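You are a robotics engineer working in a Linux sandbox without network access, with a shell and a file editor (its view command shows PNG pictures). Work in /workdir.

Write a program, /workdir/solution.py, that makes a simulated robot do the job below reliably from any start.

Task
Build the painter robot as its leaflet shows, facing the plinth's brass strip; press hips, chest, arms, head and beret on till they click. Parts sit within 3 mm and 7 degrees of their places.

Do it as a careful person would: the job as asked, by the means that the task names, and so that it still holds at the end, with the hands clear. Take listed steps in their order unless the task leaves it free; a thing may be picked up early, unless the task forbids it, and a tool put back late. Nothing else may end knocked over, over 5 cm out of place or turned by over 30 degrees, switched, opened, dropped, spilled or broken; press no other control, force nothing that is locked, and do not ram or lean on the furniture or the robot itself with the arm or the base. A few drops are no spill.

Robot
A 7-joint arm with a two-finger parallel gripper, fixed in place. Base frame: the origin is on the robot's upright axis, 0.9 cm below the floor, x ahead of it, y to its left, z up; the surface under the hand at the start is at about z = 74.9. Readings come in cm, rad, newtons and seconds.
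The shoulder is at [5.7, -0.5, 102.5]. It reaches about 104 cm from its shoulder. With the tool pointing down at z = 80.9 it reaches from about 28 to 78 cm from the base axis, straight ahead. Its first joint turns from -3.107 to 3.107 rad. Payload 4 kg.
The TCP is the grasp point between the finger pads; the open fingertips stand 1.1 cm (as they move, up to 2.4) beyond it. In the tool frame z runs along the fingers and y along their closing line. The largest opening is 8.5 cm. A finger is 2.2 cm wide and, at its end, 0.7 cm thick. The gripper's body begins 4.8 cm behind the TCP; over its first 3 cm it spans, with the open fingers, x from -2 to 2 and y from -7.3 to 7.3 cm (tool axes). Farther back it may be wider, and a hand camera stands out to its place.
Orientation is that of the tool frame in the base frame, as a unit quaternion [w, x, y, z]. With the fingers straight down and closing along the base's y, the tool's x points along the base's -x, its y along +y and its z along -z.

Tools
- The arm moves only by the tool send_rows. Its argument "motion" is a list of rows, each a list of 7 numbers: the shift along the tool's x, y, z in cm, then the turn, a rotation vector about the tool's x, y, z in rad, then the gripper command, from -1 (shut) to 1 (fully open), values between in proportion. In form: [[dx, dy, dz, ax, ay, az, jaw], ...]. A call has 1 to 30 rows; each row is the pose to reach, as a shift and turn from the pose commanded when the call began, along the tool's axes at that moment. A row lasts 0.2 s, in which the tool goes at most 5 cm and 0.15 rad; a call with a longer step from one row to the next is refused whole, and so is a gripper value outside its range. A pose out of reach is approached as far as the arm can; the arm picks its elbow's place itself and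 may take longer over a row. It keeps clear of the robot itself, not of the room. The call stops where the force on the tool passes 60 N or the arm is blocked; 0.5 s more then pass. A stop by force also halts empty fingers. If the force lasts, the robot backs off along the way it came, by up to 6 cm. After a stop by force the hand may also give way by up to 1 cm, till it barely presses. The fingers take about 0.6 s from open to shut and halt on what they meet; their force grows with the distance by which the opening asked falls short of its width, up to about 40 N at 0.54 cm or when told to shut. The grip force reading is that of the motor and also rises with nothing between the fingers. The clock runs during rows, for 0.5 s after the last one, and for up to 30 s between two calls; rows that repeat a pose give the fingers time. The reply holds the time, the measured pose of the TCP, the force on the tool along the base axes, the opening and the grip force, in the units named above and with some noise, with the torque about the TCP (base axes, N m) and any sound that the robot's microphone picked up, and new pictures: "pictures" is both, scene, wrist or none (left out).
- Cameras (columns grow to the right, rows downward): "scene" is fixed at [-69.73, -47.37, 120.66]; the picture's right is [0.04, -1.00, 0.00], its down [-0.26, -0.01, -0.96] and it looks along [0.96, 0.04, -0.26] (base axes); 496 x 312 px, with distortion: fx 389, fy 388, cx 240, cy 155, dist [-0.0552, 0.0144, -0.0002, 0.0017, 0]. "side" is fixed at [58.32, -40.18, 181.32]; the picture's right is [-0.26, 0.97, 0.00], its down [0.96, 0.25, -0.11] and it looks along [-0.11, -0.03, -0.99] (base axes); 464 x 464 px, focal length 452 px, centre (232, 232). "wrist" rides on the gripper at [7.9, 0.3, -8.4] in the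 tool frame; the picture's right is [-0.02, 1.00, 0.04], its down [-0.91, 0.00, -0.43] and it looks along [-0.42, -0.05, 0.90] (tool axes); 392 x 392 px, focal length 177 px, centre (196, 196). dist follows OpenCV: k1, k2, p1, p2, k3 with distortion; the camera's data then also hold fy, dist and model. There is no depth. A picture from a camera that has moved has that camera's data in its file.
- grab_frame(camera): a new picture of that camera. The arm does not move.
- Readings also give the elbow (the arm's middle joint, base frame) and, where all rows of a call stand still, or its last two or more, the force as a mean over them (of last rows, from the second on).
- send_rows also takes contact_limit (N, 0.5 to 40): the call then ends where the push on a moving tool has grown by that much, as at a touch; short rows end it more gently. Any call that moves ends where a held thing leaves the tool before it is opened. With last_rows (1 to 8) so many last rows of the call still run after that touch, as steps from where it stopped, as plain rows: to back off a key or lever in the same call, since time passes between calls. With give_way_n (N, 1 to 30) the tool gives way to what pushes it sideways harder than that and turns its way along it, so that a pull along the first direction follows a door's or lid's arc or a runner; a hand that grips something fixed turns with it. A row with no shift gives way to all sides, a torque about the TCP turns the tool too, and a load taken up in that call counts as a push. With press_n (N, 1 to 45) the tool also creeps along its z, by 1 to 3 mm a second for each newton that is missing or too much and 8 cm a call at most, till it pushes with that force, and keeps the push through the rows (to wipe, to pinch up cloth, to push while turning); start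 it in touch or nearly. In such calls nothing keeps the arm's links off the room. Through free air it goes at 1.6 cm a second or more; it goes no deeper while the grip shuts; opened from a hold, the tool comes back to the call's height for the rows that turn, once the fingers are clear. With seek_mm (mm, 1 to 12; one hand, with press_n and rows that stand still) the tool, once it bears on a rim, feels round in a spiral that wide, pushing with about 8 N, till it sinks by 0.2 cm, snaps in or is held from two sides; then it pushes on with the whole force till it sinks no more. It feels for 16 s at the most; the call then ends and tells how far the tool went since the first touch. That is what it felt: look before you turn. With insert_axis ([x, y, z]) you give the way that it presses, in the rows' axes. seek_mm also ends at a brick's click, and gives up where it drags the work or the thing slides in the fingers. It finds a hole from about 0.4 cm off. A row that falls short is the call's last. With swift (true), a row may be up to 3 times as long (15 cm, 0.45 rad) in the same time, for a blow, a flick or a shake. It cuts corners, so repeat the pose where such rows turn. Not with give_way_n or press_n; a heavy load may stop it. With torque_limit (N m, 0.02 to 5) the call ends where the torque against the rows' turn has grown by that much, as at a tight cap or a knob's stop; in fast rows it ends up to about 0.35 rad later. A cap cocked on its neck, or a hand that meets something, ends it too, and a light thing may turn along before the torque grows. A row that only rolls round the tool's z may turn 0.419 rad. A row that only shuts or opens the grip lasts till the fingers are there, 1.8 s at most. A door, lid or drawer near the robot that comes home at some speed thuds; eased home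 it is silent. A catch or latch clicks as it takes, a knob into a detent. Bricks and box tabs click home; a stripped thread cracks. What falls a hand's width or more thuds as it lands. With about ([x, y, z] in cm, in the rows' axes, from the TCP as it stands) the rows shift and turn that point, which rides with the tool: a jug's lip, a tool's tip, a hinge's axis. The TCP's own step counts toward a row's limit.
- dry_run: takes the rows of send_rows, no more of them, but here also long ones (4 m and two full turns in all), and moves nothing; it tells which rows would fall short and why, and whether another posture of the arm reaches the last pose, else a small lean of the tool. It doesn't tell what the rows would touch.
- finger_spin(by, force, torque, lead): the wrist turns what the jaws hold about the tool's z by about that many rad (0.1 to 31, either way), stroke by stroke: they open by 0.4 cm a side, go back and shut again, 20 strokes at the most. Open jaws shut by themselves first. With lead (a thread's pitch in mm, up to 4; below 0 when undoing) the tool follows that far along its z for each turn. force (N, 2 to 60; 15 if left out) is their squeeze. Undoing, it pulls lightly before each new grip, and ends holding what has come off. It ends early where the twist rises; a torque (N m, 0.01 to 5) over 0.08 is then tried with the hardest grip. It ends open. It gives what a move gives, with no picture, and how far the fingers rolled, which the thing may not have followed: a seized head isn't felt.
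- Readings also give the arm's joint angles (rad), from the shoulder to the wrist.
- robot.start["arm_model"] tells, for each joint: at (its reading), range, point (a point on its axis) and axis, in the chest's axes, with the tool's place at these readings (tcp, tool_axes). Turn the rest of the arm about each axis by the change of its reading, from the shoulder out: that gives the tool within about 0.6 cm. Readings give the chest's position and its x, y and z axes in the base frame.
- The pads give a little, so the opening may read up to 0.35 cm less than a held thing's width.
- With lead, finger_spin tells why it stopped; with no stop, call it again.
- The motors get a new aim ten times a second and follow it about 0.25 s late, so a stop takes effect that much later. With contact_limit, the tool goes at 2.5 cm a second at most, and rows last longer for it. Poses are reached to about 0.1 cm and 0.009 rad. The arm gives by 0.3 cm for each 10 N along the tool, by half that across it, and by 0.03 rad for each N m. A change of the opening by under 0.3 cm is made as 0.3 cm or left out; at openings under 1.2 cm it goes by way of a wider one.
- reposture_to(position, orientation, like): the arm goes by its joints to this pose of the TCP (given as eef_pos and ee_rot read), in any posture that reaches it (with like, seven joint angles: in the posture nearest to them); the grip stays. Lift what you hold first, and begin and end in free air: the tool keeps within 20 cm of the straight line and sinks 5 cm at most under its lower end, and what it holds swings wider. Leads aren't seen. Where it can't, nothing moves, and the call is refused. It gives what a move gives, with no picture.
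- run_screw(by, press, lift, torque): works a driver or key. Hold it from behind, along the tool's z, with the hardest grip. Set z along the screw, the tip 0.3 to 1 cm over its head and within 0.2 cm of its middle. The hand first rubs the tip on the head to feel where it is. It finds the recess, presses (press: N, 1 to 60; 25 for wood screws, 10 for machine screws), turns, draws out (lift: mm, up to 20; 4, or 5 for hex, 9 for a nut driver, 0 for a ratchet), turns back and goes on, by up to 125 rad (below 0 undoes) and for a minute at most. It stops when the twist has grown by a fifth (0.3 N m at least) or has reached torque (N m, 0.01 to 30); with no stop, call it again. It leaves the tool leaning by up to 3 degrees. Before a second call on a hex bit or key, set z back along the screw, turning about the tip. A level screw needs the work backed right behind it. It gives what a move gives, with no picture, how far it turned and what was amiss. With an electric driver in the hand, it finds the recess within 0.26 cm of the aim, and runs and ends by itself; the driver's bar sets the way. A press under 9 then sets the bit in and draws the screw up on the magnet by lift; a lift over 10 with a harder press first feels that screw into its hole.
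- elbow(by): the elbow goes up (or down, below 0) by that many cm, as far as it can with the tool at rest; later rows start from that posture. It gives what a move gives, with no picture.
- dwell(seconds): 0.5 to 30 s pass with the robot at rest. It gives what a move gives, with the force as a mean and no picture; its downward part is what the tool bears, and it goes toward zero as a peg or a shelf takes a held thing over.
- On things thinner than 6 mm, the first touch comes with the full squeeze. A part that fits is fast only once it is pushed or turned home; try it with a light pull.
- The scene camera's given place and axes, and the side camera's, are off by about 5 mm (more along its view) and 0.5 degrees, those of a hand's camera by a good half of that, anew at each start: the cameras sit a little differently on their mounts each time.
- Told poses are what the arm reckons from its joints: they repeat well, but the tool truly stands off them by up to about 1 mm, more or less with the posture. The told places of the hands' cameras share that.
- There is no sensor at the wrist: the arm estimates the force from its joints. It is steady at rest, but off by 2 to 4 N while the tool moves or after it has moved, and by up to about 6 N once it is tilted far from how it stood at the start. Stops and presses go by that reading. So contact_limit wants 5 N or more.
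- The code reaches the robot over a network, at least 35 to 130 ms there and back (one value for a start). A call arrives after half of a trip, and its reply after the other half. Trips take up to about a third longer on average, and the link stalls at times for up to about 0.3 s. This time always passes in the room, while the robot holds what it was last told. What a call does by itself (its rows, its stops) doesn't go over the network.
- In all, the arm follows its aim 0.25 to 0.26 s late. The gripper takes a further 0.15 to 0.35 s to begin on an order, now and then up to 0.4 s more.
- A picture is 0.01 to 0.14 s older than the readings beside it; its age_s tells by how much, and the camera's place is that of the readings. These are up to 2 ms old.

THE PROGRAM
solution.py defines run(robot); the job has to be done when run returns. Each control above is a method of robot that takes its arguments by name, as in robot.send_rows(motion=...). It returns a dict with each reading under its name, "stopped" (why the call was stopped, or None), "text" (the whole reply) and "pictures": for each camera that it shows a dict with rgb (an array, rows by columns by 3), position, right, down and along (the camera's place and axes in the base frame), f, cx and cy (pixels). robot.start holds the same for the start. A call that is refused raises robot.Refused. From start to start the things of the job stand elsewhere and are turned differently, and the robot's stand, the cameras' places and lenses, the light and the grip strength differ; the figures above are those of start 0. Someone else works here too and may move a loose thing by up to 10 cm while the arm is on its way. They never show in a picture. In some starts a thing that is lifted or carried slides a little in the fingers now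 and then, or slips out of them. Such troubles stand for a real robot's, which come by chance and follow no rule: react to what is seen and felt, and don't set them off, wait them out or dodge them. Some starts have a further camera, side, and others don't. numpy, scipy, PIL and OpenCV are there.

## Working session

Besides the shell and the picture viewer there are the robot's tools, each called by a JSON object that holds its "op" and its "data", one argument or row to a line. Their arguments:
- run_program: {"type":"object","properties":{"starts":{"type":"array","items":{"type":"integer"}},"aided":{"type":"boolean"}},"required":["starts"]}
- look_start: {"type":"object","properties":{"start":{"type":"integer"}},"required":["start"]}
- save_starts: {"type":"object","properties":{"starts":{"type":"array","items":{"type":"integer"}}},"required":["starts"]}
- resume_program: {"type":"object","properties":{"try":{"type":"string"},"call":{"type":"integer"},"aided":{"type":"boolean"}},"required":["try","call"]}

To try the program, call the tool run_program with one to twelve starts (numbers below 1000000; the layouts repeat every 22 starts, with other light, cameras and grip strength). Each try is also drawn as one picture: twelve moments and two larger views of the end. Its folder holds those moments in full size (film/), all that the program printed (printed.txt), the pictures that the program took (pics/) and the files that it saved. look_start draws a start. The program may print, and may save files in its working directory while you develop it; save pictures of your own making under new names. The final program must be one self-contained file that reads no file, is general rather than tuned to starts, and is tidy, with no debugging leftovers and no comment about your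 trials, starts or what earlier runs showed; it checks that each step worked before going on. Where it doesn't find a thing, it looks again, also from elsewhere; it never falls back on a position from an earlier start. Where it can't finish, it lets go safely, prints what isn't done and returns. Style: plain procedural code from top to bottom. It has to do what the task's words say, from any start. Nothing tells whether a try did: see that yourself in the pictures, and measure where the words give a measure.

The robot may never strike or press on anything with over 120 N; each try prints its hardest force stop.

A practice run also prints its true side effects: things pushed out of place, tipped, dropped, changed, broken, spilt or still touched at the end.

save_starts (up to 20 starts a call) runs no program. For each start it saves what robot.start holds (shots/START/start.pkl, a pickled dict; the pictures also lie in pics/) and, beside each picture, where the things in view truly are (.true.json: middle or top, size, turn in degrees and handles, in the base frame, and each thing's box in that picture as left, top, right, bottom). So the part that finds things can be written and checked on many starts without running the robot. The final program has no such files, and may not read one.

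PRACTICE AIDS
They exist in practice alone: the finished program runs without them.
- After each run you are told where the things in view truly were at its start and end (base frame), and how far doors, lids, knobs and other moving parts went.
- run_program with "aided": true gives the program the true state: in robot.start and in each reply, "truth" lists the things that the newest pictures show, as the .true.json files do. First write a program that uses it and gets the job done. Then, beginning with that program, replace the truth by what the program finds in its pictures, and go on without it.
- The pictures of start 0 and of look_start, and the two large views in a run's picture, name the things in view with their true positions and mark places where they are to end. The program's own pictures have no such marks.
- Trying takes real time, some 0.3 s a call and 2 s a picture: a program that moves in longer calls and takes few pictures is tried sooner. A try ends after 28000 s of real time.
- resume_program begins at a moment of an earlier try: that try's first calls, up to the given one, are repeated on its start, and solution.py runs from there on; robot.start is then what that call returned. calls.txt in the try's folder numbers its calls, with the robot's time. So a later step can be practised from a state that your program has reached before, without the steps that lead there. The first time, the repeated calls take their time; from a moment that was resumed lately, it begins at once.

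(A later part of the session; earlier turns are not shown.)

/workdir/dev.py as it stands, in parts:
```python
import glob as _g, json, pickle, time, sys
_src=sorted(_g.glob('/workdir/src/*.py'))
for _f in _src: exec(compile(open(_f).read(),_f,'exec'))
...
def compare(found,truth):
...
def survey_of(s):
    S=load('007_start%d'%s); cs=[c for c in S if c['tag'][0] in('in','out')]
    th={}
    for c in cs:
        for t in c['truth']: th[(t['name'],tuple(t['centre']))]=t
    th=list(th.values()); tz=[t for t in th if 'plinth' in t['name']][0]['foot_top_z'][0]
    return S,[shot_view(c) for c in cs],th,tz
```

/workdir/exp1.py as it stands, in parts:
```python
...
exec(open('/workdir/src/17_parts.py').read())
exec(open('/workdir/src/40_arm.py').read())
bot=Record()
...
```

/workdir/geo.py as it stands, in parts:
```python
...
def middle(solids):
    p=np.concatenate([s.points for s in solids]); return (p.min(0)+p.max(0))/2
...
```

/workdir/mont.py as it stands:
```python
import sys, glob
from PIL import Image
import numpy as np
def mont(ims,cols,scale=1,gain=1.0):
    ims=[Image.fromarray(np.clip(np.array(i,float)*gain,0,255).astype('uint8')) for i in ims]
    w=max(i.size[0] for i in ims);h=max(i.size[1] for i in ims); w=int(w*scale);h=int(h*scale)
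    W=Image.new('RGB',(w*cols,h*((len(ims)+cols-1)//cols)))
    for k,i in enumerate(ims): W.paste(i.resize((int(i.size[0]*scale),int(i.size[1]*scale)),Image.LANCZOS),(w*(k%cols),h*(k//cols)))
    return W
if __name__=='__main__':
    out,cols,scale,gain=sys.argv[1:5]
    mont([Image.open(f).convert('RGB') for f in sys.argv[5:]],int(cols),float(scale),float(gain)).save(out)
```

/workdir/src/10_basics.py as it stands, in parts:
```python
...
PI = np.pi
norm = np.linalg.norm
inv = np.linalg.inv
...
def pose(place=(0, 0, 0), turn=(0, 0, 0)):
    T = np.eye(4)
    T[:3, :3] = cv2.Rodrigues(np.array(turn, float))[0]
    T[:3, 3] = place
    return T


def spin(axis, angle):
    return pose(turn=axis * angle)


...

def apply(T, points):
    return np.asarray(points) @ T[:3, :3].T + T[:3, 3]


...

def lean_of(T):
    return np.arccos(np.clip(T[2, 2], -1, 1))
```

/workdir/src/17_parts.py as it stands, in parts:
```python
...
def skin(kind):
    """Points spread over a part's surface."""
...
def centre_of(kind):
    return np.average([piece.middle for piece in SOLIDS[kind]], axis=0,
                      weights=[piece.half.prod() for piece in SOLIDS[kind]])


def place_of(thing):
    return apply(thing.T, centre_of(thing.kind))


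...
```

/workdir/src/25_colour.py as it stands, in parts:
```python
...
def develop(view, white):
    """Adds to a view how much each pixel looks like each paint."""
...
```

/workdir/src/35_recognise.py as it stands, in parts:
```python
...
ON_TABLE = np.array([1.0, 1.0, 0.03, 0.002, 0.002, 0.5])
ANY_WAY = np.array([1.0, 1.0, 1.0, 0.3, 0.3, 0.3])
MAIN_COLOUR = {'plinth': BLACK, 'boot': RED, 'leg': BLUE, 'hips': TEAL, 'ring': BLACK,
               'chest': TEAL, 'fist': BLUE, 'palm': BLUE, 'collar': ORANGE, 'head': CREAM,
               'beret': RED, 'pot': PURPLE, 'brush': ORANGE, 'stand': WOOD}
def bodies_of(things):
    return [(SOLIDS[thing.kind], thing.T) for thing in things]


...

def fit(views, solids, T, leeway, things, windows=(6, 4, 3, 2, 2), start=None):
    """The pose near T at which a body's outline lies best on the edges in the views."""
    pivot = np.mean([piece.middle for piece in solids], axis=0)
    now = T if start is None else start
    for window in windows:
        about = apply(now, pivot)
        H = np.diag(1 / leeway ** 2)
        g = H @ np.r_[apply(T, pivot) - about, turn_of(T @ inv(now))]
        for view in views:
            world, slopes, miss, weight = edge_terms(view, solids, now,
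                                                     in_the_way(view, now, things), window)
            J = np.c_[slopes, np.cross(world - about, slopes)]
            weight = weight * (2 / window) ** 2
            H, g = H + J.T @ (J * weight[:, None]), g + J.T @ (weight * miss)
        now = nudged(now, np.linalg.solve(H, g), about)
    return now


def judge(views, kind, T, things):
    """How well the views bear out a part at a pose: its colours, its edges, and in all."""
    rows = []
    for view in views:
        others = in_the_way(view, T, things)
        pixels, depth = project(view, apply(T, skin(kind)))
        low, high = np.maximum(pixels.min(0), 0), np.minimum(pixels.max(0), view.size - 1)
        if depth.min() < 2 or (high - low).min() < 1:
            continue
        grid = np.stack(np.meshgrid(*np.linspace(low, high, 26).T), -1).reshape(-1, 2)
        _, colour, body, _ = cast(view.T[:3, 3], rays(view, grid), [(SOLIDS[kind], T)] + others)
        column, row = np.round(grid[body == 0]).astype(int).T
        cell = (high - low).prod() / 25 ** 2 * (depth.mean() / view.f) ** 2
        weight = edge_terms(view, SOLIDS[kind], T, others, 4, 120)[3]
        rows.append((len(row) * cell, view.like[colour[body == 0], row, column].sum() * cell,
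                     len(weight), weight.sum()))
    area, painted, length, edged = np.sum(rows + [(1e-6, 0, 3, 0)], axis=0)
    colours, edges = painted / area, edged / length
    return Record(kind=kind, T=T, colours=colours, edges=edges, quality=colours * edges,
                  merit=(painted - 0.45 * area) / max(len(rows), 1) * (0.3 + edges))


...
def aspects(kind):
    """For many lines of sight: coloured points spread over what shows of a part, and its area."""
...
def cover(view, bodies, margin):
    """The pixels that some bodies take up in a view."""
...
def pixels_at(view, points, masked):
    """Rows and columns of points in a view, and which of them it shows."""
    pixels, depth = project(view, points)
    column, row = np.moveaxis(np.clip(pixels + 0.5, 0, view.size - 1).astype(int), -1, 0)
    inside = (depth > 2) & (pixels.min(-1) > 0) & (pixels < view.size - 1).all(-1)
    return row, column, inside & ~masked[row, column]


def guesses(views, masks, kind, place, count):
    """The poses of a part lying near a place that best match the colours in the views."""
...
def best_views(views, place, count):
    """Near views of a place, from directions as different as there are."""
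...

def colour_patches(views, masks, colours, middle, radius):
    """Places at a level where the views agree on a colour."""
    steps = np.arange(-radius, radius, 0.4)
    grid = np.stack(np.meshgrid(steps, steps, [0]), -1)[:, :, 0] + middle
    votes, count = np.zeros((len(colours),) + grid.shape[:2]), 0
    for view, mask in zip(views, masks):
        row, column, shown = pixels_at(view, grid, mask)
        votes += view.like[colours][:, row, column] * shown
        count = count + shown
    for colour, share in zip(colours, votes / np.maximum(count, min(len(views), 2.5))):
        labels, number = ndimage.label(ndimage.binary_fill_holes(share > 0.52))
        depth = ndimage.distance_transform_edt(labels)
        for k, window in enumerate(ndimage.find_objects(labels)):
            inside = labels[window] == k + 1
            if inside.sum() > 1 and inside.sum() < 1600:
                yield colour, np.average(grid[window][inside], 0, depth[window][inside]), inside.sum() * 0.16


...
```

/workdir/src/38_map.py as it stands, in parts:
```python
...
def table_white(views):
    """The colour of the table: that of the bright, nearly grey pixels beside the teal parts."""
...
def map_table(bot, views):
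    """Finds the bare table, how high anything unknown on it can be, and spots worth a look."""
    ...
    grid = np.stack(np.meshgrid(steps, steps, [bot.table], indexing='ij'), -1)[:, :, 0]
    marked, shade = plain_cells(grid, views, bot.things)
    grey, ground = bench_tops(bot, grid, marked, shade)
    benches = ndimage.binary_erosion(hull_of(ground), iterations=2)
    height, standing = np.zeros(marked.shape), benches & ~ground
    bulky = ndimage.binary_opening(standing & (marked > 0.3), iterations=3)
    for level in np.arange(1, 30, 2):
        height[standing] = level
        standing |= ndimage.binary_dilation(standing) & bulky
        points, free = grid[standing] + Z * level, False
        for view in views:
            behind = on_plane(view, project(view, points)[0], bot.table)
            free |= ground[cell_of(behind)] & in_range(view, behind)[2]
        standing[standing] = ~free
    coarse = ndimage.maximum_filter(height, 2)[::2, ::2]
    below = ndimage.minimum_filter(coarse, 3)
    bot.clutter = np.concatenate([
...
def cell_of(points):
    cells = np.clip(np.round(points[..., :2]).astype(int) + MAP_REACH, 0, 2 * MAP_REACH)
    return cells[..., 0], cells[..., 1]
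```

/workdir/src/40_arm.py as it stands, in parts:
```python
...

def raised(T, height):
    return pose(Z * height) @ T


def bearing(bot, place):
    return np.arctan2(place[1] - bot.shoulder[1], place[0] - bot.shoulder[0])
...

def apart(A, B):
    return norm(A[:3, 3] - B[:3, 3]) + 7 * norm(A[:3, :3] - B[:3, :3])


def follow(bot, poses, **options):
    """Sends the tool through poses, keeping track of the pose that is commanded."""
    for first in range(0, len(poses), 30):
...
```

View /workdir/pics/a.png

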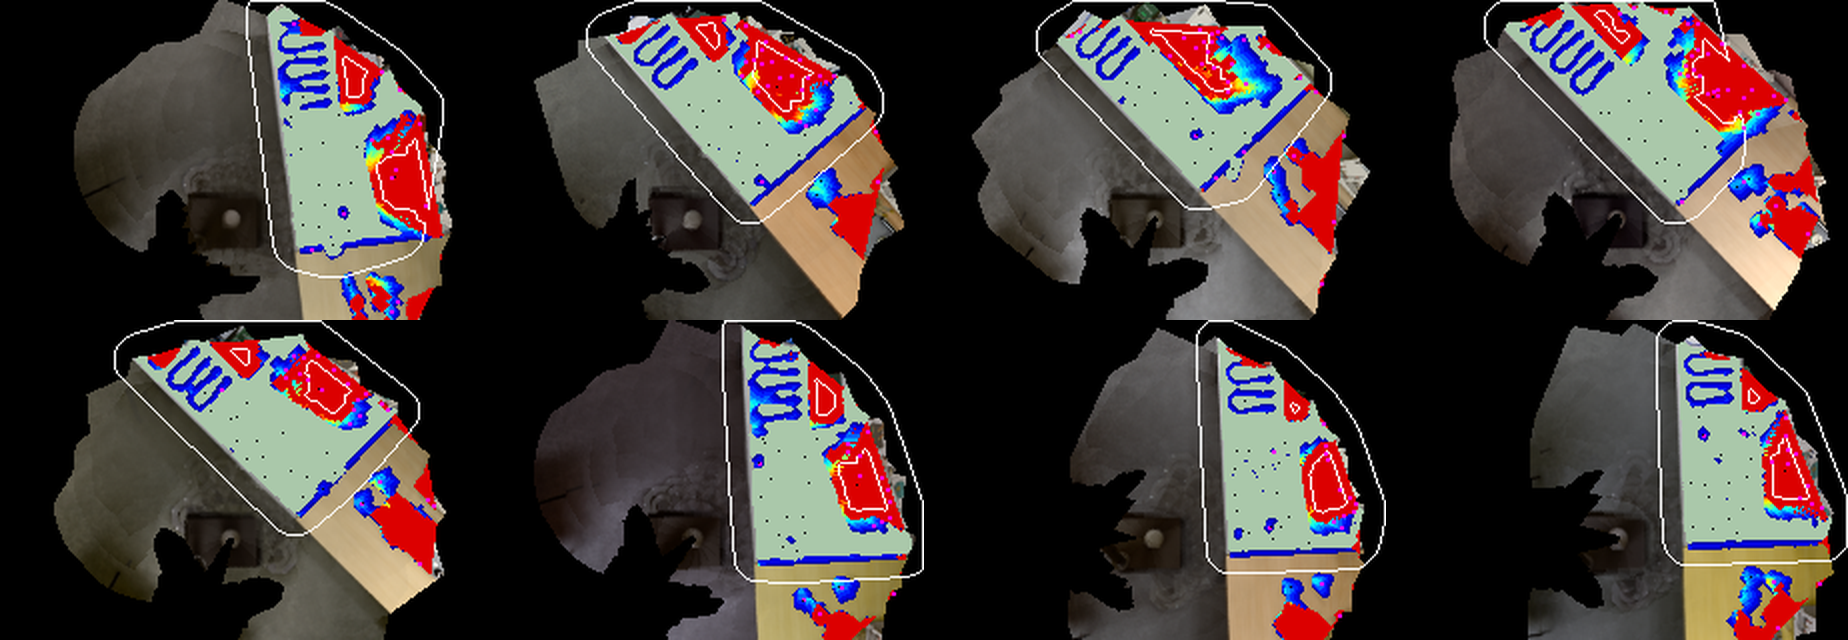

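```bash
cd /workdir && python - <<'E'
def sub(p,a,b):
    p='/workdir/src/'+p; s=open(p).read(); assert a in s,(p,a); open(p,'w').write(s.replace(a,b))
def cut(p,a,b,new):
    p='/workdir/src/'+p; s=open(p).read(); i=s.index(a); j=s.index(b,i) if b else len(s); open(p,'w').write(s[:i]+new+s[j:])
open('/workdir/ed.py','w').write('''def sub(p,a,b):
    p='/workdir/src/'+p; s=open(p).read(); assert a in s,(p,a); open(p,'w').write(s.replace(a,b))
def cut(p,a,b,new):
    p='/workdir/src/'+p; s=open(p).read(); i=s.index(a); j=s.index(b,i) if b else len(s); open(p,'w').write(s[:i]+new+s[j:])
''')
sub('38_map.py',"binary_dilation(standing) & bulky","binary_dilation(standing, iterations=2) & bulky")
sub('40_arm.py','''def raised(T, height):
    return pose(Z * height) @ T


''','')
sub('10_basics.py','''def apply(T''','''def raised(T, height):
    return pose(Z * height) @ T


def apply(T''')
sub('40_arm.py','''def apart(A, B):
    return norm(A[:3, 3] - B[:3, 3]) + 7 * norm(A[:3, :3] - B[:3, :3])


''','')
sub('10_basics.py','''def lean_of''','''def apart(A, B):
    """The difference of two poses, in which a tenth of a radian counts as a centimetre."""
    return norm(A[:3, 3] - B[:3, 3]) + 7 * norm(A[:3, :3] - B[:3, :3])


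def lean_of''')
sub('35_recognise.py','''def fit(views, solids, T, leeway, things, windows=(6, 4, 3, 2, 2), start=None):''','''def fit(views, solids, T, leeway, things, windows=(6, 4, 3, 2, 2), axes=np.eye(3)):''')
sub('35_recognise.py','''    now = T if start is None else start
''','''    prior = np.kron(np.eye(2), axes) / leeway
    now = T
''')
sub('35_recognise.py','H = np.diag(1 / leeway ** 2)','H = prior @ prior.T')
sub('35_recognise.py','''    return Record(kind=kind, T=T, colours=colours, edges=edges, quality=colours * edges,
                  merit=(painted - 0.45 * area) / max(len(rows), 1) * (0.3 + edges))
''','''    return Record(kind=kind, T=T, colours=colours, quality=colours * edges,
                  shown=area / aspects(kind)[3].mean(),
                  merit=(painted - 0.45 * area) / max(len(rows), 1) * (0.3 + edges))


def measure(views, kind, T, leeway, things):
    return judge(views, kind, fit(views, SOLIDS[kind], T, leeway, things), things)
''')
cut('35_recognise.py','def colour_patches',None,'''def colour_patches(views, masks, colours, grid):
    """The colour, middle and area of each patch of a grid on whose colour the views agree."""
    votes, count = np.zeros((len(colours),) + grid.shape[:2]), 0
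    for view, mask in zip(views, masks):
        row, column, shown = pixels_at(view, grid, mask)
        votes += view.like[colours][:, row, column] * shown
        count = count + shown
    for colour, share in zip(colours, votes / np.maximum(count, min(len(views), 2.5))):
        labels, _ = ndimage.label(ndimage.binary_fill_holes(
            share > (0.25 if colour == PURPLE else 0.52)))
        depth = ndimage.distance_transform_edt(labels)
        for k, window in enumerate(ndimage.find_objects(labels)):
            inside = labels[window] == k + 1
            if inside.sum() > 1:
                yield (colour, np.average(grid[window][inside], 0, depth[window][inside]),
                       inside.sum() * CELL ** 2)


def offers_for(views, masks, kind, place, things):
    """Measured poses in which a part may be lying at a place."""
    offers = [measure(views, kind, T, ON_TABLE, things)
              for T in guesses(views, masks, kind, place, 5)]
    offers.sort(key=lambda offer: -offer.merit)
    near = min(norm(view.T[:3, 3] - place) for view in views) < 26
    for offer in offers[:2]:
        if kind in FRONT_MARKED:
            offers.append(judge(views, kind, offer.T @ spin(Z, PI), things))
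        if near and offers[0].quality < 0.55:
            offers.append(measure(views, kind, offer.T, ANY_WAY, things))
            offers[-1].merit *= 0.8
    for offer in offers:
        offer.merit *= 1.04 if offer.T[2, 2] > 0.98 else 1
    return offers


def recognise(views, kinds, middle, radius, known, yard=None):
    """Parts of the given kinds that lie round a place at its level, apart from the known ones."""
    steps = np.arange(-radius, radius, CELL)
    grid = np.stack(np.meshgrid(steps, steps, [0]), -1)[:, :, 0] + middle
    colours = sorted({MAIN_COLOUR[kind] for kind in kinds})
    things, tried = list(known), []
    for height in (0.8, 0.8, 3.2):
        above = [([piece for piece in solids if apply(T, piece.points)[:, 2].max() > middle[2] + 0.3],
                  T) for solids, T in bodies_of(things)]
        masks = {id(view): view.blocked | cover(view, above, 1) for view in views}
        offers = [measure(best_views(views, place_of(thing), 3), 'brush', raised(thing.T, 0.4),
                          ON_TABLE / 5, things) for thing in things
                  if thing.kind == 'stand' and 'brush' in kinds]
        for colour, place, area in colour_patches(views, masks.values(), colours, grid + Z * height):
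            place[2] = middle[2]
            near = best_views(views, place, 3)
            if (len(near) < 2 or (yard is not None and not yard[cell_of(place)])
                    or any(colour == other and norm(place - spot) < 0.7 for other, spot in tried)):
                continue
            tried.append((colour, place))
            for kind in kinds:
                least = 0.01 if kind in ('pot', 'brush') else 0.06
                if MAIN_COLOUR[kind] == colour and least < area / aspects(kind)[3].max() < 3:
                    offers += offers_for(near, [masks[id(view)] for view in near], kind, place, things)
        for offer in sorted(offers, key=lambda offer: -offer.merit):
            if offer.quality > 0.22 and offer.merit > 0 and not any(
                    overlap(offer, other) for other in things):
                things.append(offer)
    return sorted(things[len(known):], key=lambda thing: -thing.quality)


def overlap(one, other):
    """Whether two things would take up the same room."""
    offset = one.T[:3, 3] - other.T[:3, 3]
    if {one.kind, other.kind} == {'brush', 'stand'}:
        return norm(offset) < 2 and abs(offset[2]) < 0.2
    for a, b in ((one, other), (other, one)) if norm(offset) < 15 else ():
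        points = apply(inv(b.T) @ a.T, 0.8 * skin(a.kind) + 0.2 * centre_of(a.kind))
        depth = np.min([(points @ piece.planes[:, :3].T + piece.planes[:, 3]).max(1)
                        for piece in SOLIDS[b.kind]], axis=0)
        if (depth < 0).mean() > 0.15:
            return True
    return False
''')
sub('35_recognise.py','MAIN_COLOUR = {','CELL = 0.4\nMAIN_COLOUR = {')
E
cat > tdet.py <<'E'
from dev import *
for s in map(int,sys.argv[1:]):
    S,vs,th,tz=survey_of(s)
    w=table_white(vs[:9])
    for v in vs: develop(v,w)
    t0=time.time()
    pl=recognise(vs[:9],['plinth'],np.array([6,0,74.9]),95,[])
    print(s,'%.0fs'%(time.time()-t0),compare(pl,[t for t in th if 'plinth' in t['name']])); t0=time.time()
    p=measure(best_views(vs,place_of(pl[0]),6),'plinth',pl[0].T,np.array([1,1,1,.002,.002,.3]),[]); print('  z',p.T[2,3]-tz,p.quality)
    bot=Record(table=p.T[2,3],things=[p],built={'plinth':p}); map_table(bot,vs)
    found=recognise(vs,list(SOLIDS)[1:],p.T[:3,3],70,[p],bot.yard)
    print('  %.0fs'%(time.time()-t0),compare(found+[p],th),flush=True)
E
(OMP_NUM_THREADS=1 python tdet.py 22 24 27 29 30 > /tmp/a.txt 2>&1 & OMP_NUM_THREADS=1 python tdet.py 32 33 37 42 43 > /tmp/b.txt 2>&1; wait; cat /tmp/a.txt /tmp/b.txt)
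```

```text
22 1s pli 0.52, FALSE-plinth 0.28 [ 94. -27.]
  z -0.0354898178026275 0.6803631981109837
  12s pli 0.68, boo 0.82, leg 0.77, boo 0.71, leg 0.79, rin 0.90, col 0.83, pot 0.30, bru 0.58, hip 0.83, che 0.84, fis 0.78, pal 0.79, hea 0.60, ber 0.87, sta 0.61
24 1s pli 0.35, FALSE-plinth 0.30 [93. -6.]
  z 0.01076147182590148 0.5242727878012712
  13s pli 0.52, boo 0.68, leg 0.71, boo 0.67, leg 0.58, rin 0.63, col 0.62, MISS-pot, bru 0.37, hip 0.57, che 0.71, fis 0.69, pal 0.67, hea 0.64, ber 0.65, sta 0.59, FALSE-ring 0.33 [102.  -7.], FALSE-ring 0.30 [104.   8.], FALSE-ring 0.27 [99.  5.], FALSE-ring 0.27 [89. -7.], FALSE-ring 0.26 [107.  -4.], FALSE-ring 0.24 [106.  -1.]
27 1s pli 0.27 D1.4
  z -0.8097807307248104 0.5685465209470226
  14s pli 0.57 D0.9, boo 0.77 D0.9, leg 0.65 D0.9, boo 0.76 D0.9, leg 0.66 D0.9, rin 0.75 D0.9, col 0.66 D0.9, MISS-pot, bru 0.46 D0.9, hip 0.82 D0.9, che 0.75 D0.9, fis 0.61 ANG90, pal 0.71 D0.9, MISS-head, ber 0.87 D0.8, sta 0.66 D0.9, FALSE-ring 0.31 [ 93. -55.], FALSE-ring 0.27 [ 88. -55.]
29 2s pli 0.34
  z -0.3614366375242497 0.43532140340500747
  12s pli 0.44 D0.8, boo 0.64 D0.9, leg 0.56 D0.8, boo 0.61 D0.8, leg 0.53, rin 0.68 D0.8, col 0.62 D0.9, MISS-pot, bru 0.38 D1.0, hip 0.60 D0.8, che 0.66 D0.8, fis 0.45, pal 0.39, hea 0.50 ANG177, ber 0.55 D0.9, sta 0.63 D1.0
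30 1s pli 0.33 D1.3, FALSE-plinth 0.27 [91. -9.]
  z -0.03973716600297905 0.5766573079746032
  11s pli 0.58, boo 0.71, leg 0.80, boo 0.84, leg 0.80, rin 0.86, col 0.82, pot 0.28, bru 0.51, hip 0.78, che 0.80, fis 0.68, pal 0.78, hea 0.68, ber 0.90, sta 0.54, FALSE-ring 0.25 [103.   5.]
32 1s pli 0.29 D1.8
  z -0.2771396457530244 0.6356353303847738
  15s pli 0.64, boo 0.64, leg 0.68, boo 0.80, leg 0.72, rin 0.73, col 0.81, pot 0.26, bru 0.46, hip 0.66, che 0.65, fis 0.61, pal 0.70, hea 0.67, ber 0.86, sta 0.61, FALSE-head 0.23 [ 15. -91.]
33 1s pli 0.68, FALSE-plinth 0.63 [ 98. -14.]
  z 0.16253255002843048 0.6442109450079715
  9s pli 0.64, boo 0.84, leg 0.66, boo 0.83, leg 0.59, rin 0.77, col 0.66 ANG180, MISS-pot, bru 0.59, hip 0.79, che 0.60, fis 0.55 ANG90, pal 0.66, hea 0.55, ber 0.87, sta 0.49, FALSE-boot 0.25 [103.  11.]
37 2s pli 0.49 D0.8, FALSE-plinth 0.38 [99.  3.]
  z 0.316226414397093 0.48958296531739814
  12s pli 0.49, boo 0.71, leg 0.66, boo 0.78, leg 0.78, rin 0.63, col 0.67, MISS-pot, bru 0.47, hip 0.72, che 0.76, fis 0.69, pal 0.46, hea 0.70, ber 0.85, sta 0.65
42 1s pli 0.50
  z 0.08585119880858372 0.682113787864468
  13s pli 0.68, boo 0.79, leg 0.71, boo 0.82, leg 0.76, rin 0.70, col 0.78, pot 0.28, MISS-brush, hip 0.76 ANG180, che 0.82, fis 0.74, pal 0.73, hea 0.67, ber 0.88, sta 0.72, FALSE-beret 0.25 [ 54. -52.]
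43 1s pli 0.41, FALSE-plinth 0.33 [ 77. -68.]
  z -0.6184835360038505 0.6012146701473746
  12s pli 0.60, boo 0.70, leg 0.57, boo 0.71, leg 0.62, rin 0.80, col 0.65, MISS-pot, bru 0.31, hip 0.74, che 0.74, fis 0.57 ANG90, pal 0.70, hea 0.64, ber 0.87, sta 0.58
```

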